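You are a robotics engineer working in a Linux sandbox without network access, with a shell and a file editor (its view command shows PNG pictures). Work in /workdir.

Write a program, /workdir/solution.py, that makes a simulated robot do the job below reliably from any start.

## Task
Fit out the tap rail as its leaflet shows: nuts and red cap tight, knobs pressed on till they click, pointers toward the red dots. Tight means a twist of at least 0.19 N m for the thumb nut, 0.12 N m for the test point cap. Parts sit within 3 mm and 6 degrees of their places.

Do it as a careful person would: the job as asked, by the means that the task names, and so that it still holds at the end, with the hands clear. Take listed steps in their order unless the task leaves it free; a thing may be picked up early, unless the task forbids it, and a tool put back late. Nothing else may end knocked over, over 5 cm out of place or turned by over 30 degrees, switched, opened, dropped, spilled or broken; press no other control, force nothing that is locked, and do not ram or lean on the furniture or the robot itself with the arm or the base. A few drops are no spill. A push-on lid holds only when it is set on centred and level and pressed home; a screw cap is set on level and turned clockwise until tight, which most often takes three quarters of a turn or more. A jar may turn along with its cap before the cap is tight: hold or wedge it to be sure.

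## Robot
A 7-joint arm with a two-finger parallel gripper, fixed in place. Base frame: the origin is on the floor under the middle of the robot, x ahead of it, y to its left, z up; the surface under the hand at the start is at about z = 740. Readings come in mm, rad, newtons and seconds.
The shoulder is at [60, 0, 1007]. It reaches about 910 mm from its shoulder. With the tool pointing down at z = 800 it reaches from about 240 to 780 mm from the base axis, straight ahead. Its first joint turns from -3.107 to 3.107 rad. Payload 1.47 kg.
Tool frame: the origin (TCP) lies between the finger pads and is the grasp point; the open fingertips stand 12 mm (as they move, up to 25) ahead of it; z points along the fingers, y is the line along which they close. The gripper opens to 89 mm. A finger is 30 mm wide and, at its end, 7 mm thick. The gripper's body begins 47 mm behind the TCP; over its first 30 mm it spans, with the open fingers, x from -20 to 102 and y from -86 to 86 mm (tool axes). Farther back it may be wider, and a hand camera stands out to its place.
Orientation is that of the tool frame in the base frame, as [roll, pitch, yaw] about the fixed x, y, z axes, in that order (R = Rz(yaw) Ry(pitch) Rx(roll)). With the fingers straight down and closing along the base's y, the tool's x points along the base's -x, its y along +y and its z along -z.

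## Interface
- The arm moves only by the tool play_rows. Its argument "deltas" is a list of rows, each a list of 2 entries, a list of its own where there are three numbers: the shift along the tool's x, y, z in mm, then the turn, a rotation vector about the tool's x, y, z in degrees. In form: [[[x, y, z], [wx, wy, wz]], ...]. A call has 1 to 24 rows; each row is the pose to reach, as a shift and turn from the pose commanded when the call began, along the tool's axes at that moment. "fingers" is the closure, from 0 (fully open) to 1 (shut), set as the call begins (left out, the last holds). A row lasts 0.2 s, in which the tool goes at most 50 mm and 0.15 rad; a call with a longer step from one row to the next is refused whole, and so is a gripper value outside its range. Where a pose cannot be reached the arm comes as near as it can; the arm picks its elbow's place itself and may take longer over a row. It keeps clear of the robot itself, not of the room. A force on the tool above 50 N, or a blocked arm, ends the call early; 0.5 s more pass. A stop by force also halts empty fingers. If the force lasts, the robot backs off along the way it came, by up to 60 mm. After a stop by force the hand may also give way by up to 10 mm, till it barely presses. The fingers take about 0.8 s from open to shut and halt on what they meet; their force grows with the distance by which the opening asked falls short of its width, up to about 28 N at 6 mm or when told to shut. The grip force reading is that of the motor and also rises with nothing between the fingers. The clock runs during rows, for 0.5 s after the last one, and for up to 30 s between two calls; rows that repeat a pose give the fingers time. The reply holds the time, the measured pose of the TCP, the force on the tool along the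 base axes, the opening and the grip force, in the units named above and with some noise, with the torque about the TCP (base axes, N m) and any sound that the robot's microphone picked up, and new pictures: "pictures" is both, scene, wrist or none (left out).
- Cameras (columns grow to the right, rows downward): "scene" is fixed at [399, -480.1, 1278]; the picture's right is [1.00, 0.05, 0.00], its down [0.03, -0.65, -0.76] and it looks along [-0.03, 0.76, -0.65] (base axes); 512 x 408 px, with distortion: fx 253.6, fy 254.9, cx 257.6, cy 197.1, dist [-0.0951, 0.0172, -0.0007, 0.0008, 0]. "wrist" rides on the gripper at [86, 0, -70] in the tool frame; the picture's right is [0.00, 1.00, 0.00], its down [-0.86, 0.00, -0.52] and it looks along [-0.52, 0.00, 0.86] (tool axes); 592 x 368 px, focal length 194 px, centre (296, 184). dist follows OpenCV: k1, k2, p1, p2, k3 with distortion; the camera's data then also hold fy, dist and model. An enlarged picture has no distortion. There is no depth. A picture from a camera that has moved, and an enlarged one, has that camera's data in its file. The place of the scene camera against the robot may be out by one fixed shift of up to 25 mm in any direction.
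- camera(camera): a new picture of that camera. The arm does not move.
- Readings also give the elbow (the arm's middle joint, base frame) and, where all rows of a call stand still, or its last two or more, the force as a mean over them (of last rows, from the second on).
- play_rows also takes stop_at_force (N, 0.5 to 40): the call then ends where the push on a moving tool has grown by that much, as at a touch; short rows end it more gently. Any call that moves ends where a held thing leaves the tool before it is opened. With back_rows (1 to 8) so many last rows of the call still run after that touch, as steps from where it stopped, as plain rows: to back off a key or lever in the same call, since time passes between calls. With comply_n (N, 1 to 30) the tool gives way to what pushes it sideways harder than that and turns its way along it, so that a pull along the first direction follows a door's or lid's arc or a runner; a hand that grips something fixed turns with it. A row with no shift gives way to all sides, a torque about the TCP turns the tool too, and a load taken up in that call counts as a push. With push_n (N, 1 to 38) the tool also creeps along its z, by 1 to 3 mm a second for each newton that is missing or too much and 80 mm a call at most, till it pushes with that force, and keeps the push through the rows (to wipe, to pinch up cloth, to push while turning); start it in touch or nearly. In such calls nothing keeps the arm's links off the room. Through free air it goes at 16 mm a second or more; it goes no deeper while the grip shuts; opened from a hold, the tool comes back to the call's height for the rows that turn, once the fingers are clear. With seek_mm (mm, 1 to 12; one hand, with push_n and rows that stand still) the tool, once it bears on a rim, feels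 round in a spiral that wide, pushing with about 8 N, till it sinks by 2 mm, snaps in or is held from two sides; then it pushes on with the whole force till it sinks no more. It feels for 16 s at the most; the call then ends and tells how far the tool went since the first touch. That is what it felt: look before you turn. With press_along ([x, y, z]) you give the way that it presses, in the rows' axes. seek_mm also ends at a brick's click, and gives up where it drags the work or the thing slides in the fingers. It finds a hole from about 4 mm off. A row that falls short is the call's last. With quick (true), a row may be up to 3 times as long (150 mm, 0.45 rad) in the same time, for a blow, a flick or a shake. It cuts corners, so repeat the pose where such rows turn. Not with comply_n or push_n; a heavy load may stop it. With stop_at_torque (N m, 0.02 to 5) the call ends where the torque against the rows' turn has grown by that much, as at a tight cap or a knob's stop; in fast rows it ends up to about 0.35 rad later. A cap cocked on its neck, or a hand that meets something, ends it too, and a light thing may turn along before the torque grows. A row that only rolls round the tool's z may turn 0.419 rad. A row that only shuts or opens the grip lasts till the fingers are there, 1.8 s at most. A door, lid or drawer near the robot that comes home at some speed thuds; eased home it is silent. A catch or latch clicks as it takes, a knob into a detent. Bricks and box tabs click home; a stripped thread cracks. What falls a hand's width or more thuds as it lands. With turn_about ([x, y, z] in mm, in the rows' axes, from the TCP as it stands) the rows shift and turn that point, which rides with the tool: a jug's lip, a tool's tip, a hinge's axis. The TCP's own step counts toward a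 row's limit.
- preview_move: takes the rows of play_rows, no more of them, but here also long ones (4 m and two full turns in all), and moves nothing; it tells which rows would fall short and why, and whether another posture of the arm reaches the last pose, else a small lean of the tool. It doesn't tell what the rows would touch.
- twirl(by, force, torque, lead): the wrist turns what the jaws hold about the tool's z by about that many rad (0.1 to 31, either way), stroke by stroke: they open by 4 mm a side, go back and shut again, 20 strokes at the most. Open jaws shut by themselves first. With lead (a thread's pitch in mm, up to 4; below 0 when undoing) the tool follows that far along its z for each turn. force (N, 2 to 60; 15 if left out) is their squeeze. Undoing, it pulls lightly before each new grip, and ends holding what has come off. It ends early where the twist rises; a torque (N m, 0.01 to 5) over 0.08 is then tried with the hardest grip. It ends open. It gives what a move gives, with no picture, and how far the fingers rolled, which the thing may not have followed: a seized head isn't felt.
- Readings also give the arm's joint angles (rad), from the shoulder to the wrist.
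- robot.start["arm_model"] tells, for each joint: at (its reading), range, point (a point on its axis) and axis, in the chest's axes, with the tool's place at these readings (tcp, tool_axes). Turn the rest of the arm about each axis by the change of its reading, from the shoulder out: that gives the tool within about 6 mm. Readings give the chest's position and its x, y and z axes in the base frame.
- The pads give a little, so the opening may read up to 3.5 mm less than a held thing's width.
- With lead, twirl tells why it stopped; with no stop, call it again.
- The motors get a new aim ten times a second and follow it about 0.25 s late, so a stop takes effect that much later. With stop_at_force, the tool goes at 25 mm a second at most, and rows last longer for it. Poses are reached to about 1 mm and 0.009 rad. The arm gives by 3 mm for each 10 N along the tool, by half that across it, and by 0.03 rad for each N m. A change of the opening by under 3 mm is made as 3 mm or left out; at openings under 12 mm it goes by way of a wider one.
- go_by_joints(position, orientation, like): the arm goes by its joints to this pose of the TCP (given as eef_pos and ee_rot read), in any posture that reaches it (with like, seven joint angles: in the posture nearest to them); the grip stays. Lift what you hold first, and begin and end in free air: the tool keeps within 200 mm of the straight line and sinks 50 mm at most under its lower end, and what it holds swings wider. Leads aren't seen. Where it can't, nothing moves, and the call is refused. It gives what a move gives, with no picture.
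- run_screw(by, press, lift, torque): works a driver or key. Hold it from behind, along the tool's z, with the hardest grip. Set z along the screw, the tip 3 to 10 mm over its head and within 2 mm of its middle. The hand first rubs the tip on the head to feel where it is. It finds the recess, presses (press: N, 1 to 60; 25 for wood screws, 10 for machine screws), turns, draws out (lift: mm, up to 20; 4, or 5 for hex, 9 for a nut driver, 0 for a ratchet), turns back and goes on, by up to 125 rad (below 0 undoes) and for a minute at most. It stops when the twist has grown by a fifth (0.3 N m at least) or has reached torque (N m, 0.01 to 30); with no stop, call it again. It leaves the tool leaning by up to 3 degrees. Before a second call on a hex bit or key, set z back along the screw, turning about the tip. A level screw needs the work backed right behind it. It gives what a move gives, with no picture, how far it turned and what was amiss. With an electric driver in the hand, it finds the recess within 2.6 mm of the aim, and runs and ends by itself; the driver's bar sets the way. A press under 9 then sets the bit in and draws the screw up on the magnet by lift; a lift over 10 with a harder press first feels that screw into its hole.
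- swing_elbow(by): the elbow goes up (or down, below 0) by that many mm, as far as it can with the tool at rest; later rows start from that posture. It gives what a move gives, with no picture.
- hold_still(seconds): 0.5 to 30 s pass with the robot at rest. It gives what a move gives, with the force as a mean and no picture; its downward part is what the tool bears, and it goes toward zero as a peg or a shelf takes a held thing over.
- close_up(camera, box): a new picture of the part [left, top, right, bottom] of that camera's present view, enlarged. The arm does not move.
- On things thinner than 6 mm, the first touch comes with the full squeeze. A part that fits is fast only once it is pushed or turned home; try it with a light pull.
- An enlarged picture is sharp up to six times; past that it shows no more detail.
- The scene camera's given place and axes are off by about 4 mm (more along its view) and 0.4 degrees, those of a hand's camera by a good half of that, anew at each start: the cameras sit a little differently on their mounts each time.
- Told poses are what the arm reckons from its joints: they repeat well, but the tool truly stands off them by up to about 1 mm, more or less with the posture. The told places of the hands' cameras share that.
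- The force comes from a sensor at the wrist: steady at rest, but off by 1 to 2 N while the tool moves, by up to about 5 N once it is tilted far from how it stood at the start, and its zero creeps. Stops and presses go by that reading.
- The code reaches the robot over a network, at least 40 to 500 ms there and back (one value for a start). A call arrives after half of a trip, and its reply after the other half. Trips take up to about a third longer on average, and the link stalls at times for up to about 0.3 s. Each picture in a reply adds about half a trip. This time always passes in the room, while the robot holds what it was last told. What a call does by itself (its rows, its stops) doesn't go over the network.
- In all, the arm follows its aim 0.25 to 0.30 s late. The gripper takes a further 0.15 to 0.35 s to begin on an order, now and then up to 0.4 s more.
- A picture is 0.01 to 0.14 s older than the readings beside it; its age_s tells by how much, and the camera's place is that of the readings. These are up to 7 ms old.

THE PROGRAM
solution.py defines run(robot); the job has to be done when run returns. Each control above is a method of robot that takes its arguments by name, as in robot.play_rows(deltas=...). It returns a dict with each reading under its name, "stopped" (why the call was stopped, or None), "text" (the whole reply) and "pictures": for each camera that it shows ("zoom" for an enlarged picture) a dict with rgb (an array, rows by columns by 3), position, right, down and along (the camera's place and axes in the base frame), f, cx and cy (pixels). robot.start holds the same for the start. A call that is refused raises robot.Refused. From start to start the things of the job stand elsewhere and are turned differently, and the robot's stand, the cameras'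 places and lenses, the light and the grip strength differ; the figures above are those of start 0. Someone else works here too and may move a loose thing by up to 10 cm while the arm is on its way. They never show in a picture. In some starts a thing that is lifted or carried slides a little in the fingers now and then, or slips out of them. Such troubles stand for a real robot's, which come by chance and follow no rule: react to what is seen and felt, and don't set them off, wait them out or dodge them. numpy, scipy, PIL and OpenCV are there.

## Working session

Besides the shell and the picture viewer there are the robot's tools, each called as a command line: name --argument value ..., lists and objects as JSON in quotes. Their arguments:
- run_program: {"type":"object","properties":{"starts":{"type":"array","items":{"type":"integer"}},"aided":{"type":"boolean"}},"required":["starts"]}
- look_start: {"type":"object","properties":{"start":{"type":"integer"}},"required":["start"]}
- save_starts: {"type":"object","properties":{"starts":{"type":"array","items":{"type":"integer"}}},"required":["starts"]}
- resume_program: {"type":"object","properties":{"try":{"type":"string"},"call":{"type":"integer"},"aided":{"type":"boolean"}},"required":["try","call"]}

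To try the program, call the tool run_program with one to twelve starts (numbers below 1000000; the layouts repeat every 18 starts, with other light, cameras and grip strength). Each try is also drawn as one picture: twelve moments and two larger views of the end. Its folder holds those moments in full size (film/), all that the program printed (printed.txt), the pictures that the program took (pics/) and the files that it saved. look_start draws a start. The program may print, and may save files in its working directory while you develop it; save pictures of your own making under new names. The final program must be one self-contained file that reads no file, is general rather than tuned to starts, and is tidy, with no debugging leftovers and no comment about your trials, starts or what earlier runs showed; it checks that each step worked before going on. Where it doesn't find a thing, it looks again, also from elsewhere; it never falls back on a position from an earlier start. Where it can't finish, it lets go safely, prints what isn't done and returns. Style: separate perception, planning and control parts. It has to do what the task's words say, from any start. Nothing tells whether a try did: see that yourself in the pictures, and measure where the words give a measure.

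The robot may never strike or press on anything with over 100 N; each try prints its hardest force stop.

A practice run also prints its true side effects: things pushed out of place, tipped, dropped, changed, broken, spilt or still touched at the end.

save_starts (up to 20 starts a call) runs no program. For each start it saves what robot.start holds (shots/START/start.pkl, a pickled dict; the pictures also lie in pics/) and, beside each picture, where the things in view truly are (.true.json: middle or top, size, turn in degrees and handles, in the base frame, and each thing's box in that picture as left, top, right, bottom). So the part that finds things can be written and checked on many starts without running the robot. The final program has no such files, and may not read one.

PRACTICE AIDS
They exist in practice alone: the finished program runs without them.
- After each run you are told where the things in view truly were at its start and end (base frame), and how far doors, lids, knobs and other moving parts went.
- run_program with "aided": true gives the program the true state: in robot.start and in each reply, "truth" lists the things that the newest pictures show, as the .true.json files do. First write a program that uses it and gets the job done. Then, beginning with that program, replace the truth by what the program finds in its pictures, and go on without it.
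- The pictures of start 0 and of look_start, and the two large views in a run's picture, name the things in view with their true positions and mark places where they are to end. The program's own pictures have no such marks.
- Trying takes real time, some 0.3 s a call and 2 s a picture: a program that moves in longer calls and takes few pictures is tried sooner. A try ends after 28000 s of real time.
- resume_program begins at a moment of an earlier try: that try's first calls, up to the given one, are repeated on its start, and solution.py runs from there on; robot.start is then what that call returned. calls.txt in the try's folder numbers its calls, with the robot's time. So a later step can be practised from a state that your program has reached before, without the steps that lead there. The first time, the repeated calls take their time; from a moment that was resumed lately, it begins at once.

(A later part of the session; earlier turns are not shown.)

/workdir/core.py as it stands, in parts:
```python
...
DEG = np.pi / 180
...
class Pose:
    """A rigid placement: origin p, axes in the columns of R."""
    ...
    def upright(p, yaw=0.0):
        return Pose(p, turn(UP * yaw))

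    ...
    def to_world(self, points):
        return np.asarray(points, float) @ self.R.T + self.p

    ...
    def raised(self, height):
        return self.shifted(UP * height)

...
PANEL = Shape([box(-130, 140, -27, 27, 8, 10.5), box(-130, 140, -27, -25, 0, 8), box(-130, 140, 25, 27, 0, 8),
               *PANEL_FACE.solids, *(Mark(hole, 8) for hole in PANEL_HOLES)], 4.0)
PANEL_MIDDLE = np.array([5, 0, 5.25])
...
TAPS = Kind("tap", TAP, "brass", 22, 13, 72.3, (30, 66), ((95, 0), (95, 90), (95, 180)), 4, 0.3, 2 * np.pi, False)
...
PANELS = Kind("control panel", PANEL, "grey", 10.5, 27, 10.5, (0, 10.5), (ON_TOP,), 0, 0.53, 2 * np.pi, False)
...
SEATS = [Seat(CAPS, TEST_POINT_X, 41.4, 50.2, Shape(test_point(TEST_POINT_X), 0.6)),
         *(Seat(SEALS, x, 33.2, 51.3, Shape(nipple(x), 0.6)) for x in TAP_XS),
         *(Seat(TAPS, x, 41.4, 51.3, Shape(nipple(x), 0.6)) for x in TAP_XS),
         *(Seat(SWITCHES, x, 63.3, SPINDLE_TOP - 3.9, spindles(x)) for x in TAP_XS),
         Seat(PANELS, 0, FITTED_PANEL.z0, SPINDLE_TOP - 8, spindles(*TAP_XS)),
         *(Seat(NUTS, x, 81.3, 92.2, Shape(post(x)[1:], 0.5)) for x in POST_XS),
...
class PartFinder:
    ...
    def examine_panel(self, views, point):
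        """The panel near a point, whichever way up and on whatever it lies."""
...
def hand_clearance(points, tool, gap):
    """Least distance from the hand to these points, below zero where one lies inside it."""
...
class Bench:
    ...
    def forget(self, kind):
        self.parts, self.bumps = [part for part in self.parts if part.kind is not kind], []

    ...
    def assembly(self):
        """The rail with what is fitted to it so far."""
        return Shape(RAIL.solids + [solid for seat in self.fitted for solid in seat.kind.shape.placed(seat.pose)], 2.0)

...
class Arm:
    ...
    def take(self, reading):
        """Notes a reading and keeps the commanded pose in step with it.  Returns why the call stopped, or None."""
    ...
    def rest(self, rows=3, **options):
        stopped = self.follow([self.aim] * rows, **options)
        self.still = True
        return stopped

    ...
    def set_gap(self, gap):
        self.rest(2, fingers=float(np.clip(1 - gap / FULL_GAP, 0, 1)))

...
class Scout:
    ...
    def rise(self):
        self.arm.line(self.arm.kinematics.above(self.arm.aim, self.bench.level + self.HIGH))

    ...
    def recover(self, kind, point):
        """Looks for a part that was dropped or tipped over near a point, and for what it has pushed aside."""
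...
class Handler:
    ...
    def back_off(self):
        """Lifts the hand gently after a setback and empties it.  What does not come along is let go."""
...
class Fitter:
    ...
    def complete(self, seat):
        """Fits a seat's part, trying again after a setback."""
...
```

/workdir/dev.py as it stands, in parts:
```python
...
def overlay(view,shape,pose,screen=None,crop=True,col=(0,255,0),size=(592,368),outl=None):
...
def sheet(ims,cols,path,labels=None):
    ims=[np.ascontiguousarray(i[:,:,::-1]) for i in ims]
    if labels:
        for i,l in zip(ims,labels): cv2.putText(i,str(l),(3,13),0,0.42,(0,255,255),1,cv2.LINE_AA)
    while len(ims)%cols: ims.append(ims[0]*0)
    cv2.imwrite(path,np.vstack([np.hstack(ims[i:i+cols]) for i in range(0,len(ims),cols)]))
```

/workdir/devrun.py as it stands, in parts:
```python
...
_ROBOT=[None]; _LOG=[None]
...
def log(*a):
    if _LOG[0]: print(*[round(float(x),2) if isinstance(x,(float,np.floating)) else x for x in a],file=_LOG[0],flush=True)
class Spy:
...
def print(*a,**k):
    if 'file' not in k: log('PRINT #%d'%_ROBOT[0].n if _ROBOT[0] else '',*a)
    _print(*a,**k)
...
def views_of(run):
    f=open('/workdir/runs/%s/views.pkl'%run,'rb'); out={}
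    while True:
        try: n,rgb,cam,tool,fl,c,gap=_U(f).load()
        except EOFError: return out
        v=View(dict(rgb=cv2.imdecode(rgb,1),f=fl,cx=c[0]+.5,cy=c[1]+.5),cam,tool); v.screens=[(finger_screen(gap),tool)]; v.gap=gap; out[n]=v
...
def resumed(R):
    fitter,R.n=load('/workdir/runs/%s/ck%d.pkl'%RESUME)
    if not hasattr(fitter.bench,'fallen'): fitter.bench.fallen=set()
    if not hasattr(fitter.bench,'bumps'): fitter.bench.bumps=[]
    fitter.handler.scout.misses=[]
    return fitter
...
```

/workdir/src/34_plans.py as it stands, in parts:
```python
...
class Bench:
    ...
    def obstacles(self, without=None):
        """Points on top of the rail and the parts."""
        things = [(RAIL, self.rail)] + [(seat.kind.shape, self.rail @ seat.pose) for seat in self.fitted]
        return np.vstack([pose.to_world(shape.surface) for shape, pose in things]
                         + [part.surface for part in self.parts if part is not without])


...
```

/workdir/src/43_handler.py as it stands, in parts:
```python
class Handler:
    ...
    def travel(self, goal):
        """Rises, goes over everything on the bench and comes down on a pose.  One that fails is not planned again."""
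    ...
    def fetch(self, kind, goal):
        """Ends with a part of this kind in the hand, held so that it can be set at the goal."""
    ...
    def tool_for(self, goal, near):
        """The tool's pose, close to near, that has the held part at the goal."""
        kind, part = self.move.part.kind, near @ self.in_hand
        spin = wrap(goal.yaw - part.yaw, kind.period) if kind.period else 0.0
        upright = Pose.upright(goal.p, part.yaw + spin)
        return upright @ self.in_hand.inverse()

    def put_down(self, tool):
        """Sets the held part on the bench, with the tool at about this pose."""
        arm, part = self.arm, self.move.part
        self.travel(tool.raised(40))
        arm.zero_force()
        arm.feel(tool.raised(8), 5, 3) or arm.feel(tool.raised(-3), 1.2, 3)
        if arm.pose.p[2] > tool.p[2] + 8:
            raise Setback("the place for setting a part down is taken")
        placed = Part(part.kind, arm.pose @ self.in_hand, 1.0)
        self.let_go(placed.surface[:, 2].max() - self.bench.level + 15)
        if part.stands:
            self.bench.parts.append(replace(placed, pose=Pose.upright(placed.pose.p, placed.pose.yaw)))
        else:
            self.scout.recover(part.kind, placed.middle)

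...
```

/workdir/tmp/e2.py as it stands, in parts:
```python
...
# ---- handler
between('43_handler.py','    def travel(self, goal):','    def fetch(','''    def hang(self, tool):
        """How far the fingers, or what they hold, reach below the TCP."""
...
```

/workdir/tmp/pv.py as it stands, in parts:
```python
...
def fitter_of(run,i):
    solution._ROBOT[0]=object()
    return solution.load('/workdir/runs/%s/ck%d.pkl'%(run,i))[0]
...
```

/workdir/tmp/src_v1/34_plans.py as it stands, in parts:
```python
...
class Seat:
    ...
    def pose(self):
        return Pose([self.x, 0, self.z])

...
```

```bash
cd /workdir; for n in 072 073 074; do echo == $n; grep -v "  arc " runs/${n}_*/log.txt | cut -c1-200; done
```

```text
== 072
case 1153.2 1153.5
   examine #15 control panel [522.42 138.61] -> 0.77 [522.48 142.09 746.08] axis [-0. -0. -1.]
SEAT 10 control panel at x = 0 on the rail call 15 t 1177.1 real 28 j [ 0.59  0.1   0.02  1.89 -0.3   1.25 -1.2 ]
   sight_seated 0.29 [-0.09  0.04 -3.82] -0.74
   next_move Drag control panel RELOCATE to [482.48 142.12 751.33] tilt 180 -> 180 grip 30+0 lean 0 -> 0 clear 9.86 60.0
   feel met at [-0.52  0.4   2.8 ] [-0.32 -0.38  0.83] [ 0.01 -0.02  0.01]
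   examine #45 control panel [490.42 138.63] -> 0.77 [488.22 142.15 746.08] axis [-0.  0. -1.]
   next_move Flip control panel RELOCATE to [488.2  137.15 741.23] tilt 180 -> 0 grip 54+14 lean 42 -> -10 clear 16.91 51.88
   look_at control panel [488.22 142.15] -> 0.79 [-0.49  0.49  0.  ] 0.02
   grasp gap 54.0 28.0 [80.86  0.   95.93] foot z 10.52
   hanging [0.2  0.15 1.7 ] [0.39, -0.02, 0.04] [ 0.57  0.6   0.31  1.48 -0.94  2.14 -0.68]
   examine #86 control panel [490.42 134.63] -> 0.88 [488.06 128.59 746.08] axis [0. 0. 1.]
   turn_over #86
   next_move Move control panel direct tilt 0 -> 0 grip 54+14 lean 0 -> 0 clear 10.72 60.0
   look_at control panel [488.1  128.57] -> 0.91 [ 0.01  0.33 -0.13] 0.0
   grasp gap 54.0 28.5 [-25.08   0.    25.19] foot z -0.56
   sight_held 0.92 [-0.05 -0.03 -0.01] 0.14 | free 0.93 [-0.02 -0.02 -0.02] [-0.64  0.15 -0.14]
   feel met at [0.83 0.34 3.66] [0.15 0.25 1.25] [-0.2   0.   -0.02]
   insert [-0.35  0.82 -0.36]
   sight_seated 0.92 [ 0.09  0.2  -0.1 ] 0.04
== 073
case 783.5 783.5
   examine #15 control panel [ 136.97 -461.04] -> 0.66 [ 140.34 -460.37  756.03] axis [ 0.04  0.05 -1.  ]
SEAT 10 control panel at x = 0 on the rail call 15 t 801.3 real 23 j [-1.09 -0.02  0.02  2.02 -0.32  1.2  -1.29]
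   sight_seated 0.22 [-0.09  0.03 -3.05] 0.21
   next_move Move control panel RELOCATE to [ 404.97 -313.34  753.16] tilt 176 -> 177 grip 55+14 lean 0 -> -2 clear 5.44 60.0
   look_at control panel [ 140.12 -460.63] -> 0.68 [-0.06  0.26  0.  ] 0.14
   grasp gap 54.3 27.7 [ 0.07  0.   12.27] foot z 20.54
   feel met at [0.11 0.13 2.69] [-0.19 -0.58 -0.16] [ 0.04  0.09 -0.01]
   examine #53 control panel [ 400.97 -313.03] -> 0.67 [ 405.16 -313.13  745.97] axis [ 0.  0. -1.]
   put_down #53
   next_move Flip control panel RELOCATE to [ 400.16 -313.13  741.12] tilt 180 -> 0 grip 54+14 lean 42 -> -10 clear 60.0 44.38
   look_at control panel [ 405.16 -313.13] -> 0.66 [0.34 0.47 0.  ] -0.04
   grasp gap 54.0 27.7 [72.72  0.   89.65] foot z 9.74
    STOP #66 play_rows stopped in row 18: the held thing left the tool; the commanded pose is now the measured one
    HEARD #66 thud
PRINT #66 control panel at x = 0 on the rail: the arm did not arrive: stopped in row 18: the held thing left the tool; the commanded pose is now the measured one
    STOP #67 play_rows stopped in row 1: the held thing left the tool; the commanded pose is now the measured one
PRINT #67 control panel at x = 0 on the rail: it has slipped out of the fingers
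   holds_something False 0.0
   examine #85 control panel [ 332.97 -309.04] -> 0.8 [ 328.43 -309.09  745.97] axis [0. 0. 1.]
   sight_seated 0.21 [-0.06 -0.01 -2.86] 0.33
   next_move Move control panel direct tilt 0 -> 0 grip 54+14 lean 0 -> 0 clear 25.63 60.0
   look_at control panel [ 328.39 -309.06] -> 0.82 [ 0.3  -0.12 -0.25] 0.02
   grasp gap 54.0 27.6 [-4.88  0.   25.3 ] foot z -0.67
   sight_held 0.78 [ 0.1  -0.2   0.06] 0.0 | free 0.78 [ 0.11 -0.21  0.06] [ 0.29 -0.01 -0.  ]
   feel met at [-0.15  0.05  3.63] [-0.24  0.92  2.33] [-0.04  0.16 -0.04]
   insert [ 0.14 -0.03 -0.37]
   sight_seated 0.86 [ 0.08 -0.21  0.01] 0.14
== 074
case 784.5 784.6
   examine #15 control panel [ 140.98 -621.04] -> 0.68 [ 145.33 -622.16  753.  ] axis [-0.    0.11 -0.99]
SEAT 10 control panel at x = 0 on the rail call 15 t 802.2 real 24 j [-1.19  0.5   0.01  1.35 -0.31  1.32 -1.45]
   sight_seated 0.21 [-0.09 -0.01 -3.15] 0.03
   next_move Move control panel RELOCATE to [ 404.97 -283.63  754.6 ] tilt 174 -> 174 grip 55+14 lean 0 -> 0 clear 4.31 38.43
   look_at control panel [ 145.34 -622.75] -> 0.63 [ 0.7   0.33 -0.  ] 0.01
   grasp gap 54.0 27.3 [ 9.64  0.   15.7 ] foot z 16.1
   feel met at [ 0.27 -0.33  2.73] [ 0.06 -0.06  0.72] [0.1  0.02 0.04]
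   examine #54 control panel [ 400.97 -281.03] -> 0.69 [ 404.45 -281.98  745.97] axis [ 0.  0. -1.]
   put_down #54
   next_move Flip control panel RELOCATE to [ 399.45 -281.97  741.12] tilt 180 -> 0 grip 54+14 lean 42 -> -10 clear 60.0 33.28
   look_at control panel [ 404.45 -281.98] -> 0.68 [-0.08  0.56 -0.  ] -0.1
   grasp gap 54.0 27.4 [72.23  0.   89.51] foot z 9.52
   hanging [-0.01  0.22 -1.13] [-0.02, 0.24, 0.0] [-0.47 -0.5  -0.65  2.72  1.46  0.79  0.89]
   examine #95 control panel [ 400.97 -285.03] -> 0.81 [ 396.08 -282.35  745.97] axis [0. 0. 1.]
   turn_over #95
   next_move Move control panel direct tilt 0 -> 0 grip 54+14 lean 0 -> 0 clear 60.0 49.54
   look_at control panel [ 396.06 -281.98] -> 0.82 [-0.16  0.04 -0.13] -0.06
   grasp gap 54.0 27.5 [-5.41  0.   25.07] foot z -0.45
   sight_held 0.77 [ 0.14 -0.13  0.03] 0.05 | free 0.78 [ 0.15 -0.14  0.04] [ 0.35  0.01 -0.05]
   feel met at [-0.09 -0.28  3.57] [0.22 0.41 1.68] [-0.02  0.3  -0.07]
   insert [ 0.1   0.3  -0.43]
   sight_seated 0.86 [ 0.01  0.32 -0.08] 0.2
```

```bash
cd /workdir; cp exp.py tmp/exp_case.py; cat > exp.py <<'E'
def run(robot):
    R=_ROBOT[0]=Spy(robot); _LOG[0]=open('log.txt','w'); _T0[0]=_time.time()
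    globals()['RESUME']=('055_start93',6)
    f=resumed(R); f.arm.take(robot.start); f.arm.aim=f.arm.pose
    s=f.handler.scout; f.bench.forget(TAPS)
    s.recover(TAPS,np.array([754,334,740.]))
    try: f.complete(SEATS[6])
    except Setback as e: print('Stopped',e)
    f.handler.back_off(); f.handler.scout.rise()
E
./mkexp
```

```text
(no output)
```

resume_program --try "054_start93" --call 380

```text
start 93: the program ran to its end; ended at 1214 s after 144 calls; force stops 0; side effects: none; picture: runs/075_start93/film.png
truly, at the start (base frame, mm): tap seal middle [541.0, 147.0, 744.0], turned -170.0 degrees; gas tap middle [308.0, 187.0, 776.0], turned 110.0 degrees; spark switch middle [476.0, 82.0, 746.0], turned -179.0 degrees; bezel middle [386.0, 103.0, 744.0], turned 167.0 degrees; tap seal middle [521.0, 358.0, 744.0], turned 154.0 degrees; gas tap middle [533.0, 237.0, 776.0], turned 110.0 degrees; spark switch middle [614.0, -149.0, 746.0], turned 8.0 degrees; bezel middle [497.0, -58.0, 744.0], turned -111.0 degrees; tap seal middle [370.0, 228.0, 744.0], turned 55.0 degrees; gas tap middle [661.0, 376.0, 776.0], turned 47.0 degrees; spark switch middle [718.0, -61.0, 746.0], turned 58.0 degrees; bezel middle [446.0, 152.0, 744.0], turned 6.0 degrees; control panel middle [705.0, 147.0, 745.0], turned -86.0 degrees; control knob middle [673.0, -170.0, 753.0], turned 178.0 degrees; control knob middle [481.0, -147.0, 753.0], turned -33.0 degrees; control knob middle [748.0, -177.0, 753.0], turned 134.0 degrees
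truly, at the end (base frame, mm): tap seal middle [594.0, 45.0, 778.0], turned 75.0 degrees; gas tap middle [606.0, 185.0, 818.0], turned -90.0 degrees; spark switch middle [476.0, 82.0, 746.0], turned -179.0 degrees; bezel middle [386.0, 103.0, 744.0], turned 167.0 degrees; tap seal middle [593.0, 115.0, 778.0], turned 163.0 degrees; gas tap middle [607.0, 115.0, 818.0], turned -90.0 degrees; spark switch middle [614.0, -149.0, 746.0], turned 8.0 degrees; bezel middle [497.0, -58.0, 744.0], turned -111.0 degrees; gas tap middle [608.0, 45.0, 818.0], turned -89.0 degrees; spark switch middle [718.0, -61.0, 746.0], turned 58.0 degrees; bezel middle [446.0, 152.0, 744.0], turned 6.0 degrees; control panel middle [705.0, 147.0, 745.0], turned -86.0 degrees; control knob middle [673.0, -170.0, 753.0], turned 178.0 degrees; control knob middle [481.0, -147.0, 753.0], turned -33.0 degrees; control knob middle [748.0, -177.0, 753.0], turned 134.0 degrees; thumb nut middle [538.0, -153.0, 747.0], turned -173.0 degrees
tap at x = 70 on the rail: the arm did not arrive: stopped in row 5: the held thing left the tool; the commanded pose is now the measured one
```

```bash
cd /workdir; for n in 075; do echo == $n; grep -v "  arc " runs/${n}_*/log.txt | cut -c1-200; done
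```

```text
== 075
   examine #338 tap [730.5  340.95] -> 0.65 [733.89 334.73 751.82] axis [ 0.66 -0.75 -0.01]
SEAT 6 tap at x = 70 on the rail call 338 t 828.2 real 50 j [ 0.85  0.93  0.06  0.79 -0.66  1.46 -1.47]
   sight_seated 0.12 [ 0.02 -0.   10.29] 0.12
   next_move Move tap RELOCATE to [313.15 404.37 753.2 ] tilt 91 -> 91 grip 35+14 lean 15 -> 15 clear 21.75 26.3
   look_at tap [719.34 351.23] -> 0.63 [-0.48  0.38 -0.  ] 0.2
    STOP #353 play_rows stopped in row 5: the held thing left the tool; the commanded pose is now the measured one
PRINT #353 tap at x = 70 on the rail: the arm did not arrive: stopped in row 5: the held thing left the tool; the commanded pose is now the measured one
   holds_something False 0.0
   examine #369 tap [712.03 338.82] -> 0.64 [714.33 330.24 751.94] axis [ 0.3  -0.96 -0.02]
   sight_seated 0.11 [ 0.02  0.01 10.03] 0.39
   next_move Move tap RELOCATE to [311.98 422.44 753.25] tilt 91 -> 91 grip 26+14 lean 15 -> 15 clear 27.85 30.49
   look_at tap [707.81 351.26] -> 0.7 [0.18 0.47 0.  ] -0.18
   grasp gap 26.0 27.6 [-9.1   0.   29.06] foot z 11.67
   feel met at [0.36 0.27 2.33] [-0.12 -0.02  0.7 ] [ 0.06 -0.06 -0.02]
   examine #406 tap [325.41 419.3 ] -> 0.68 [332.8  414.56 751.8 ] axis [ 0.94 -0.35 -0.  ]
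   put_down #406
   next_move Move tap RELOCATE to [377.57 414.69 741.23] tilt 90 -> 0 grip 8+18 lean -32 -> 58 clear 40.61 59.79
   look_at tap [312.22 422.34] -> 0.65 [-0.61  0.05 -0.  ] 0.32
   grasp gap 8.0 28.0 [-40.16   0.    47.61] foot z 11.18
   examine #441 tap [378.44 415.61] -> 0.71 [378.01 414.56 761.54] axis [0. 0. 1.]
   put_down #441
   next_move Move tap direct tilt 0 -> 0 grip 8+18 lean 0 -> 0 clear 60.0 60.0
   look_at tap [377.75 414.  ] -> 0.62 [-0.15  0.33  1.68] -0.12
   grasp gap 8.0 28.1 [-0.9   0.   56.03] foot z -1.52
   sight_held 0.53 [-0.08 -0.22 -0.06] 0.22 | free 0.58 [ 0.9  -0.18 -1.85] [-0.53 -0.06 -0.3 ]
   sight_pin [0.28 0.4  0.11]
   feel met at [-0.14 -0.12  3.09] [-0.32  0.04  1.24] [-0.02 -0.02  0.01]
   insert [ 0.19 -0.12 -0.91]
   sight_seated 0.66 [ 0.08  0.07 -0.93] 0.23
```

```bash
cd /workdir; ls runs | tail -3; cat src/34_plans.py | sed -n 38,135p
```

```text
073_start92
074_start92
075_start93
         PANELS: [Grip(54, 2.8, 14, ALONG, along) for along in (5, -25, 35)]
         + [Grip(54, 4.2, 12, ALONG, 5, roll * DEG) for roll in (-5, 5, -8, 8)],
         NUTS: [Grip(25.6, 4), Grip(25.6, 4, 8)],
         BEZELS: [Grip(36.6, 2, 12), Grip(36.6, 2, 8)],
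         KNOBS: [Grip(33.6, 8), Grip(33.6, 8, 8)]}


@dataclass(eq=False)
class Move:
    """A way to take a part and to set it at a goal."""

    part: Part
    grip: Grip
    goal: Pose
    take: Pose
    leave: Pose


@dataclass(eq=False)
class Flip(Move):
    """A way to turn a panel over."""

    swing: list  # tool poses through the air
    arc: list    # tool poses with the panel's far end on the bench


class Drag(Move):
    """A way to draw a panel along the bench under the fingertips."""


def turning_hold(part, grip, axes, spin, level, beside):
    """Where a hand with these axes best takes a part that is then turned by spin and set down again.

    The fingers stay over the level and off the points beside the part.
    Returns (merit, tool pose, how far the part has to fall when let go), or None.
    """
    kind = part.kind
    band = part.pose.to_world(np.outer(np.arange(*kind.band, 0.5), UP))
    corners = tip_corners(grip.width) @ axes.T
    way = unit(np.cross(axes[:, 1], UP))
    along, high = (a.reshape(-1, 1) for a in np.meshgrid(np.arange(-32, 32.1, 1.0), [1.2, 2.5, 4, 6, 9]))
    origins = band.mean(0) * [1, 1, 0] + along * way + (level + high) * UP - corners[corners[:, 2].argmin()]
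    x, _, z = np.moveaxis((band - origins[:, None]) @ axes, -1, 0)
    depth = tip_ahead(grip.width) - z
    held = 0.5 * np.clip(np.minimum(15 - abs(x), np.minimum(depth, 33 - depth)) / 2, 0, 1).sum(1)
    tips_low = ((origins[:, None] + corners) @ spin[2]).min(1)
    fall = np.maximum((part.surface @ spin[2]).min() - tips_low + 1, 0)
    merit = np.where(held > 2.5, 3 * np.sqrt(np.minimum(held, 16)) - 0.6 * fall, -np.inf)
    for i in np.argsort(-merit)[:min(120, np.isfinite(merit).sum())]:
        tool = Pose(origins[i], axes)
        if (hand_clearance(beside, tool, grip.width + grip.room) > 2
                and (kind is not TAPS or hand_clearance(part.surface[::3], tool, grip.width + 5) > 2.5)):
            return merit[i], tool, fall[i]
    return None


def tips_spread(axes, width):
    """How far the lowest corner of the fingertips, opened round this width, lies under their middle."""
    return abs(axes[2, :2]) @ [16, width / 2 + 14]


def pinches(part, axes, level):
    """Where the pads of a hand with these axes, kept over a level, bear on opposite sides of a part.

    Returns (merit, width, tool pose) of each, best first.
    """
    local, found = part.surface @ axes, []
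    for x in np.arange(local[:, 0].min(), local[:, 0].max(), 5.0):
        strip = local[abs(local[:, 0] - x) < 15]
        for depth in np.arange(4, 30, 1.5):
            tip = strip[:, 2].min() + depth
            held = strip[strip[:, 2] < tip]
            low, high = held[:, 1].min(), held[:, 1].max()
            width, tips = high - low, axes @ [x, (low + high) / 2, tip]
            if width > 70 or tips[2] - tips_spread(axes, width) < level + 1.2:
                break
            sides = [held[abs(held[:, 1] - y) < 1][:, [0, 2]] - [x, tip] for y in (low, high)]
            bite = min(np.minimum(15 - abs(side[:, 0]), -side[:, 1]).max() for side in sides)
            apart = np.maximum(*(side.min(0) for side in sides)) - np.minimum(*(side.max(0) for side in sides))
            askew = np.linalg.norm(np.maximum(apart, 0)) / max(width, 1)
            if width > 5 and bite > 2.5 and askew < 0.25:
                merit = min(bite, 7) - 15 * askew - 0.05 * (abs(x - part.middle @ axes[:, 0]) + depth)
                found.append((merit, width, Pose(tips - axes[:, 2] * tip_ahead(width), axes)))
    return sorted(found, key=lambda pinch: -pinch[0])


def flip_of(part, ahead, level):
    """The move that turns a panel which lies on its face end over end, in its own place.

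    The hand takes it by one end, leaning ahead, and swings it through till it hangs past the vertical.
    Then its far end comes down on the bench and it pivots between the pads as the hand sinks.
    """
    grip, length, middle = GRIPS[PANELS][0], 250.0, part.pose.to_world(PANEL_MIDDLE)
    pivot = tip_corners(grip.width)[0] + [4, 0, -4]

    def tool(far, lift, angle, lean):
        axes = tool_down(bearing_of(ahead), lean * DEG)
        point = np.r_[middle[:2], level + 6.8 + lift] + far * ahead
```

```bash
cd /workdir; cat > tmp/e.py <<'E'
from tmp.ed import *
sub('34_plans.py','''                merit = min(bite, 7) - 15 * askew - 0.05 * (abs(x - part.middle @ axes[:, 0]) + depth)
''','''                broad = min(15, *(np.linalg.norm(np.ptp(side, axis=0)) for side in sides))
                merit = min(bite, 7) + 0.2 * broad - 15 * askew - 0.05 * (abs(x - middle) + depth)
''')
sub('34_plans.py','''    local, found = part.surface @ axes, []
''','''    local, middle, found = part.surface @ axes, part.middle @ axes[:, 0], []
''')
sub('43_handler.py','''        if arm.pose.p[2] > tool.p[2] + 8:
''','''        if part.stands and arm.pose.p[2] > tool.p[2] + 8:  # a fallen one may have swung down in the fingers
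''')
E
./py tmp/e.py
cat > exp.py <<'E'
PLAN=[(-66,0,14),(-55,6,16),(84,0,14),(-100,12,22),(60,0,75),(-30,0,125),(20,15,125)]
def place(f,y,yaw,z):
    h,arm,b=f.handler,f.arm,f.bench
    seat=SEATS[10]
    for _ in range(4):
        try:
            h.fetch(PANELS,b.rail@seat.pose)
            goal=b.rail@Pose.upright([0,y,z],yaw*DEG)
            tool=h.tool_for(goal,h.move.leave)
            while hand_clearance(b.obstacles(),tool,64)<2: tool=tool.raised(4)
            log('PLACE',y,yaw,z,'at',(tool@h.in_hand).p[2]-b.level)
            h.travel(tool); arm.set_gap(62); arm.rest(6); return
        except Setback as e:
            print('in test',e); h.back_off()
def run(robot):
    R=_ROBOT[0]=Spy(robot); _LOG[0]=open('log.txt','w'); _T0[0]=_time.time()
    globals()['RESUME']=('055_start92',10)
    f=resumed(R)
    for way in PLAN:
        try:
            place(f,*way); f.handler.back_off()
        except Setback as e: print('Stopped',e)
    for seat in SEATS[10:]:
        try: f.complete(seat)
        except Setback as e: print('Stopped',e); break
    f.handler.back_off(); f.handler.scout.rise()
E
./mkexp
```

```text
(no output)
```

resume_program --try "055_start92" --call 427

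```text
start 92: the program ran to its end; ended at 5790 s after 2288 calls; force stops 0; side effects: none; picture: runs/076_start92/film.png
truly, at the start (base frame, mm): tap seal middle [300.0, -460.0, 744.0], turned 41.0 degrees; gas tap middle [401.0, -563.0, 776.0], turned 103.0 degrees; spark switch middle [172.0, -480.0, 746.0], turned -139.0 degrees; bezel middle [312.0, -398.0, 744.0], turned -104.0 degrees; tap seal middle [384.0, -333.0, 744.0], turned 32.0 degrees; gas tap middle [167.0, -346.0, 776.0], turned -49.0 degrees; spark switch middle [-47.0, -695.0, 746.0], turned 143.0 degrees; bezel middle [60.0, -420.0, 744.0], turned 165.0 degrees; tap seal middle [434.0, -635.0, 744.0], turned 168.0 degrees; gas tap middle [486.0, -396.0, 776.0], turned -40.0 degrees; spark switch middle [-126.0, -684.0, 746.0], turned 168.0 degrees; bezel middle [135.0, -417.0, 744.0], turned 84.0 degrees; control panel middle [202.0, -664.0, 745.0], turned 179.0 degrees; control knob middle [-116.0, -623.0, 753.0], turned -33.0 degrees; control knob middle [-147.0, -516.0, 753.0], turned 45.0 degrees; control knob middle [-35.0, -483.0, 753.0], turned 84.0 degrees
truly, at the end (base frame, mm): tap seal middle [235.0, -544.0, 778.0], turned 72.0 degrees; gas tap middle [166.0, -558.0, 818.0], turned 179.0 degrees; spark switch middle [95.0, -542.0, 811.0], turned -1.0 degrees; bezel middle [312.0, -398.0, 744.0], turned -104.0 degrees; gas tap middle [95.0, -556.0, 818.0], turned 179.0 degrees; spark switch middle [166.0, -545.0, 811.0], turned -1.0 degrees; bezel middle [60.0, -420.0, 744.0], turned 165.0 degrees; gas tap middle [235.0, -557.0, 818.0], turned 180.0 degrees; spark switch middle [235.0, -543.0, 810.0], turned 179.0 degrees; bezel middle [135.0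, -417.0, 744.0], turned 84.0 degrees; control panel middle [123.0, -580.0, 813.0], turned -158.0 degrees; control knob middle [-116.0, -623.0, 753.0], turned -33.0 degrees; control knob middle [-147.0, -516.0, 753.0], turned 45.0 degrees; control knob middle [-35.0, -483.0, 753.0], turned 84.0 degrees; thumb nut middle [254.0, -466.0, 747.0], turned -11.0 degrees; thumb nut middle [208.0, -414.0, 747.0], turned -79.0 degrees
in test the arm did not arrive: stopped in row 3: the held thing left the tool; the commanded pose is now the measured one
control panel at x = 0 on the rail: no control panel was found
control panel at x = 0 on the rail: no control panel was found
control panel at x = 0 on the rail: no control panel was found
control panel at x = 0 on the rail: no control panel was found
control panel at x = 0 on the rail: no control panel was found
control panel at x = 0 on the rail: no control panel was found
control panel at x = 0 on the rail: no control panel was found
control panel at x = 0 on the rail: no control panel was found
Stopped the control panel at x = 0 on the rail could not be fitted
```

```bash
cd /workdir; d=$(ls -d runs/* | tail -1); echo $d; grep -v "look_at\|sight_\|feel met\|  grasp\|put_down\|turn_over\|twirl\|  press\|insert\|twist" $d/log.txt | cut -c1-170 | head -110
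```

```text
runs/076_start92
   next_move Move control panel direct tilt 0 -> 0 grip 54+14 lean 0 -> 0 clear 17.19 20.62
PLACE -66 0 14 at 62.0
   holds_something True 61.6
   next_move Move control panel direct tilt 0 -> 0 grip 54+14 lean 0 -> 0 clear 15.98 19.83
   survey 0 knob 0.82 -116,-623; knob 0.80 -35,-483; knob 0.64 -149,-516; bezel 0.88 135,-417; bezel 0.82 60,-420; bezel 0.78 312,-398; thumb n 0.75 208,-414;
   examine #487 control panel [ 340.98 -749.04] -> 0.41 [ 291.48 -757.65  745.97] axis [0. 0. 1.]
   examine #500 control panel [ 156.97 -473.04] -> 0.8 [ 164.16 -472.32  750.09] axis [-0.03  0.03  1.  ]
   next_move Move control panel RELOCATE to [ 374.97 -283.21  742.04] tilt 2 -> 2 grip 54+14 lean 0 -> -1 clear 2.02 60.0
   examine #534 control panel [ 372.97 -281.04] -> 0.81 [ 375.66 -282.66  745.97] axis [0. 0. 1.]
   next_move Move control panel direct tilt 0 -> 0 grip 54+14 lean 0 -> 0 clear 60.0 40.88
PLACE -55 6 16 at 76.0
   holds_something True 61.6
   examine #570 control panel [ 375.88 -282.45] -> 0.79 [ 167.58 -470.82  753.07] axis [-0.04  0.27  0.96]
   next_move Move control panel direct tilt 0 -> 0 grip 54+14 lean 0 -> 0 clear 60.0 39.48
   next_move Move control panel RELOCATE to [ 419.97 -284.48  748.54] tilt 16 -> 16 grip 55+14 lean -15 -> -15 clear 5.68 60.0
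   examine #610 control panel [ 416.97 -281.03] -> 0.82 [ 418.93 -281.53  745.97] axis [0. 0. 1.]
   next_move Move control panel direct tilt 0 -> 0 grip 54+14 lean 0 -> 0 clear 60.0 52.97
PLACE 84 0 14 at 54.0
   holds_something True 61.6
   examine #648 control panel [ 419.02 -281.08] -> 0.2 [  51.97 -405.08  771.06] axis [-0.08 -0.49  0.87]
   survey 0 knob 0.82 -116,-623; knob 0.78 -35,-483; knob 0.63 -148,-516; bezel 0.87 135,-416; bezel 0.81 60,-420; thumb n 0.78 255,-470; bezel 0.78 312,-398; thumb n 0.7
   examine #681 control panel [ 340.98 -749.04] -> 0.78 [ 164.08 -622.92  745.97] axis [0. 0. 1.]
   next_move Drag control panel RELOCATE to [ 164.09 -662.92  740.72] tilt 0 -> 0 grip 30+0 lean 0 -> 0 clear 11.19 46.51
   examine #709 control panel [ 160.98 -661.04] -> 0.83 [ 164.62 -661.85  745.97] axis [0. 0. 1.]
   next_move Move control panel direct tilt 0 -> 0 grip 54+14 lean 0 -> 0 clear 7.02 24.35
PLACE -100 12 22 at 22.0
   holds_something True 61.6
   examine #745 control panel [ 164.99 -661.52] -> 0.7 [ 163.36 -443.12  753.68] axis [ 0.06 -0.28  0.96]
   next_move Move control panel direct tilt 0 -> 0 grip 54+14 lean 0 -> 0 clear 4.09 22.0
   next_move Move control panel RELOCATE to [ 374.97 -281.54  748.8 ] tilt 17 -> 17 grip 55+14 lean -15 -> -15 clear 8.07 60.0
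   examine #784 control panel [ 368.97 -285.04] -> 0.81 [ 374.63 -284.52  745.97] axis [0. 0. 1.]
   next_move Move control panel direct tilt 0 -> 0 grip 54+14 lean 0 -> 0 clear 60.0 42.28
PLACE 60 0 75 at 75.0
   holds_something True 61.6
   examine #822 control panel [ 373.83 -283.95] -> 0.12 [ 47.44  -8.99 765.23] axis [ 0.22 -0.21  0.95]
   survey 0 knob 0.82 -116,-622; knob 0.80 -35,-483; knob 0.63 -148,-516; bezel 0.87 134,-416; bezel 0.81 60,-420; thumb n 0.79 256,-470; bezel 0.78 313,-398; thumb n 0.7
   examine #855 control panel [ 340.98 -749.04] -> 0.68 [ 167.81 -644.86  745.97] axis [-0.  0. -1.]
   next_move Move control panel RELOCATE to [ 389.97 -283.03  751.62] tilt 180 -> 180 grip 54+14 lean -15 -> -15 clear 5.05 35.37
   examine #891 control panel [ 392.97 -285.03] -> 0.71 [ 389.15 -283.31  745.97] axis [-0. -0. -1.]
   next_move Flip control panel RELOCATE to [ 394.15 -283.33  741.12] tilt 180 -> 0 grip 54+14 lean 42 -> -10 clear 60.0 34.68
   examine #932 control panel [ 392.97 -281.03] -> 0.81 [ 401.61 -283.62  745.97] axis [0. 0. 1.]
   next_move Move control panel direct tilt 0 -> 0 grip 54+14 lean 0 -> 0 clear 60.0 47.85
PLACE -30 0 125 at 125.0
   holds_something True 61.6
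   examine #968 control panel [ 401.84 -283.73] -> 0.7 [ 167.55 -455.09  757.73] axis [ 0.02 -0.04 -1.  ]
   next_move Move control panel direct tilt 0 -> 0 grip 54+14 lean 0 -> 0 clear 60.0 47.04
   next_move Move control panel RELOCATE to [ 419.97 -283.23  752.61] tilt 177 -> 178 grip 54+14 lean -15 -> -13 clear 6.34 60.0
   examine #1007 control panel [ 424.97 -281.03] -> 0.72 [ 419.69 -283.03  745.97] axis [-0. -0. -1.]
   next_move Move control panel RELOCATE to [ 419.97 -283.03  751.62] tilt 180 -> 180 grip 54+14 lean 0 -> 0 clear 60.0 54.74
   examine #1042 control panel [ 424.97 -285.03] -> 0.71 [ 420.11 -283.58  745.97] axis [ 0. -0. -1.]
   next_move Move control panel RELOCATE to [ 419.97 -283.03  751.62] tilt 180 -> 180 grip 54+14 lean 0 -> 0 clear 60.0 55.24
   examine #1076 control panel [ 424.97 -281.03] -> 0.73 [ 419.72 -283.21  745.97] axis [ 0. -0. -1.]
   next_move Move control panel RELOCATE to [ 419.97 -283.03  751.62] tilt 180 -> 180 grip 54+14 lean 0 -> 0 clear 60.0 54.9
   examine #1110 control panel [ 424.97 -285.03] -> 0.71 [ 420.46 -283.61  745.97] axis [ 0. -0. -1.]
   next_move Move control panel RELOCATE to [ 419.97 -283.03  751.62] tilt 180 -> 180 grip 54+14 lean 0 -> 0 clear 60.0 55.26
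    STOP #1124 play_rows stopped in row 1: the held thing left the tool; the commanded pose is now the measured one
   examine #1144 control panel [ 384.96 -129.03] -> 0.08 [357.11 -74.03 789.93] axis [-0.21  0.27  0.94]
   examine #1157 control panel [ 256.96 -129.04] -> 0.1 [ 271.75 -190.91  791.02] axis [-0.05  0.18  0.98]
   examine #1169 control panel [ 384.96 -129.03] -> 0.08 [350.29 -73.65 793.62] axis [-0.24  0.32  0.92]
   survey 0 knob 0.80 -36,-483; thumb n 0.81 255,-467; bezel 0.78 312,-399; thumb n 0.75 208,-414; bezel 0.61 59,-420;
   examine #1202 control panel [ 340.98 -749.04] -> 0.11 [ 563.89 -816.16  756.53] axis [-0.66 -0.03  0.75]
   examine #1215 control panel [ 472.97 -473.03] -> 0.05 [ 521.71 -506.19  827.47] axis [-0.17 -0.19  0.97]
   examine #1224 control panel [ 276.98 -749.04] -> 0.29 [ 225.83 -691.23  745.97] axis [0. 0. 1.]
   examine #1233 control panel [ 152.98 -749.04] -> 0.71 [ 204.76 -691.42  745.97] axis [ 0.  0. -1.]
   next_move Move control panel RELOCATE to [ 389.97 -283.03  751.62] tilt 180 -> 180 grip 54+14 lean 0 -> 0 clear 35.2 -6.4
    STOP #1247 play_rows stopped in row 3: the held thing left the tool; the commanded pose is now the measured one
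    HEARD #1247 thud
PRINT #1247 in test the arm did not arrive: stopped in row 3: the held thing left the tool; the commanded pose is now the measured one
   holds_something False 0.0
   examine #1266 control panel [ 384.97 -285.03] -> 0.69 [ 388.66 -287.22  745.97] axis [-0.  0. -1.]
   next_move Flip control panel RELOCATE to [ 383.66 -287.27  741.12] tilt 180 -> 0 grip 54+14 lean 42 -> -10 clear 55.56 52.43
   examine #1307 control panel [ 380.97 -285.04] -> 0.81 [ 376.41 -287.25  745.97] axis [0. 0. 1.]
   next_move Move control panel direct tilt 0 -> 0 grip 54+14 lean 0 -> 0 clear 60.0 45.75
PLACE 20 15 125 at 125.0
   holds_something True 61.6
SEAT 10 control panel at x = 0 on the rail call 1332 t 2650.3 real 2151 j [-0.69  0.2  -0.04  2.39  0.01  0.55 -0.74]
   examine #1349 control panel [ 376.6  -287.65] -> 0.12 [ 194.27 -400.63  754.54] axis [ 0.15 -0.43  0.89]
   survey 0 knob 0.81 -116,-623; knob 0.78 -36,-483; knob 0.63 -148,-516; bezel 0.87 135,-416; bezel 0.81 60,-420; thumb n 0.79 255,-466; bezel 0.78 313,-398; thumb n 0.7
   examine #1382 control panel [ 340.98 -749.04] -> 0.41 [ 291.24 -758.9   745.97] axis [0. 0. 1.]
   examine #1392 control panel [ 280.98 -749.04] -> 0.31 [ 282.38 -748.64  765.41] axis [ 0.02 -0.88 -0.48]
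   examine #1404 control panel [-183.02 -581.05] -> 0.23 [-187.96 -576.75  745.97] axis [0. 0. 1.]
   examine #1416 control panel [-291.03 -473.06] -> 0.19 [-187.69 -453.18  745.97] axis [0. 0. 1.]
   examine #1428 control panel [-187.03 -309.05] -> 0.22 [-187.87 -293.45  745.97] axis [0. 0. 1.]
   survey 1 knob 0.78 -35,-483; knob 0.76 -116,-622; knob 0.72 -148,-516; bezel 0.84 60,-420; thumb n 0.81 207,-414; bezel 0.76 313,-398; thumb n 0.76 254,-467; bezel 0.6
   examine #1470 control panel [ 616.97 -469.03] -> 0.16 [ 757.58 -463.86  745.97] axis [0. 0. 1.]
   examine #1480 control panel [ 360.98 -833.04] -> 0.28 [ 286.21 -749.87  766.17] axis [-0.02 -0.84 -0.55]
   examine #1490 control panel [ 144.98 -865.04] -> 0.38 [ 104.57 -758.58  745.97] axis [ 0. -0. -1.]
   examine #1500 control panel [  76.98 -837.04] -> 0.36 [  87.13 -760.74  745.97] axis [-0.  0. -1.]
   examine #1509 control panel [-135.02 -865.05] -> 0.28 [ -85.72 -772.03  752.26] axis [-0.    0.37  0.93]
PRINT #1509 control panel at x = 0 on the rail: no control panel was found
   survey 0 knob 0.83 -116,-622; knob 0.79 -35,-483; knob 0.64 -148,-516; bezel 0.87 135,-417; bezel 0.81 60,-420; bezel 0.78 312,-398; thumb n 0.78 254,-466; thumb n 0.7
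   examine #1553 control panel [-295.04 -201.06] -> 0.25 [-301.61 -188.13  745.97] axis [0. 0. 1.]
   examine #1565 control panel [ 104.98 -597.04] -> 0.52 [ 126.86 -575.79  812.64] axis [-0.07 -0.65  0.76]
   examine #1577 control panel [ 164.97 -543.04] -> 0.45 [ 104.02 -587.72  806.14] axis [-0.03  0.77 -0.64]
   examine #1586 control panel [ 340.98 -749.04] -> 0.41 [ 291.25 -758.91  745.97] axis [0. 0. 1.]
   examine #1597 control panel [ 280.98 -749.04] -> 0.31 [ 282.43 -745.27  768.37] axis [ 0.01 -0.94 -0.35]
   survey 1 knob 0.77 -35,-484; knob 0.77 -116,-623; knob 0.71 -149,-516; bezel 0.84 60,-420; thumb n 0.82 207,-414; thumb n 0.77 254,-467; bezel 0.77 312,-399; bezel 0.6
   examine #1637 control panel [-379.02 -769.06] -> 0.18 [-497.67 -692.26  745.97] axis [ 0. -0. -1.]
   examine #1650 control panel [-431.03 -409.06] -> 0.11 [-256.68 -374.65  817.48] axis [ 0.47  0.45 -0.76]
   examine #1662 control panel [-179.03 -493.05] -> 0.18 [-188.15 -457.78  745.97] axis [0. 0. 1.]
   examine #1674 control panel [ 620.97 -469.03] -> 0.15 [ 742.3  -463.34  780.9 ] axis [0.1  0.69 0.72]
   examine #1684 control panel [ 360.98 -833.04] -> 0.26 [ 296.9  -750.06  765.76] axis [-0.    0.84  0.53]
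PRINT #1684 control panel at x = 0 on the rail: no control panel was found
   survey 0 knob 0.82 -117,-622; knob 0.80 -35,-483; knob 0.64 -148,-515; bezel 0.87 134,-417; bezel 0.81 60,-420; thumb n 0.79 254,-466; bezel 0.77 312,-398; thumb n 0.7
   examine #1726 control panel [-187.02 -581.05] -> 0.23 [-188.08 -576.53  745.97] axis [0. 0. 1.]
   examine #1738 control panel [-291.03 -473.06] -> 0.19 [-187.87 -451.2   745.97] axis [0. 0. 1.]
   examine #1750 control panel [-187.03 -309.05] -> 0.22 [-187.84 -293.14  745.97] axis [0. 0. 1.]
   examine #1762 control panel [-295.04 -201.06] -> 0.26 [-291.34 -187.97  745.97] axis [0. 0. 1.]
   examine #1774 control panel [ 608.97 -465.03] -> 0.14 [ 742.8  -461.18  783.97] axis [0.08 0.77 0.64]
   survey 1 knob 0.78 -116,-623; knob 0.78 -35,-484; knob 0.71 -148,-517; bezel 0.84 60,-420; thumb n 0.82 207,-414; thumb n 0.78 254,-467; bezel 0.77 312,-399; bezel 0.6
```

```bash
cd /workdir; cat > tmp/t6.py <<'E'
from tmp.pc import *
import re,pickle
V=solution.views_of('076_start92'); f=fitter_of('076_start92',10); b=f.bench; F=f.handler.scout.finder
ex=[(int(m.group(1)),np.array([float(m.group(2)),float(m.group(3)),b.level]),float(m.group(4))) for m in re.finditer(r'examine #(\d+) control panel \[\s*(\S+)\s+(\S+)\s*\] -> (\S+)',open('runs/076_start92/log.txt').read())]
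cases=[]
for n,p,s in ex:
    vs=[V[k] for k in sorted(V) if n-12<k<=n and abs(V[k].f-194*1.6)<25]
    prev=max([m for m,_,_ in ex if m<n],default=0)
    vs=[V[k] for k in sorted(V) if max(prev,n-13)<k<=n and abs(V[k].f/V[n].f-1)<.02]
    for v in vs: v.screens=v.screens[:1]+[(b.assembly(),b.rail)]
    cases.append((n,p,s,vs))
if __name__=='__main__':
    ims=[];lab=[]
    for n,p,s,vs in cases:
        if n in (1565,1577):
            part=F.examine_panel(vs,p); print(n,len(vs),part.score,part.pose.to_world(PANEL_MIDDLE),part.pose.R[:,2])
            for v in vs: ims.append(overlay(v,PANEL,part.pose,size=(400,260))); lab.append(n)
    sheet(ims,4,'tmp/a.png',lab)
    print([(n,s) for n,p,s,vs in cases if n>1340 and np.hypot(p[0]-125,p[1]+580)<120])
E
./py tmp/t6.py
```

```text
1565 4 0.521274815385083 [ 122.58 -577.52  810.75] [-0.07 -0.65  0.76]
1577 4 0.5351233763253612 [ 122.57 -577.43  811.23] [-0.06 -0.67  0.74]
[(1565, 0.52), (1577, 0.45), (1898, 0.52), (1910, 0.42), (2103, 0.53), (2115, 0.41), (2361, 0.52), (2427, 0.41), (2628, 0.52)]
```

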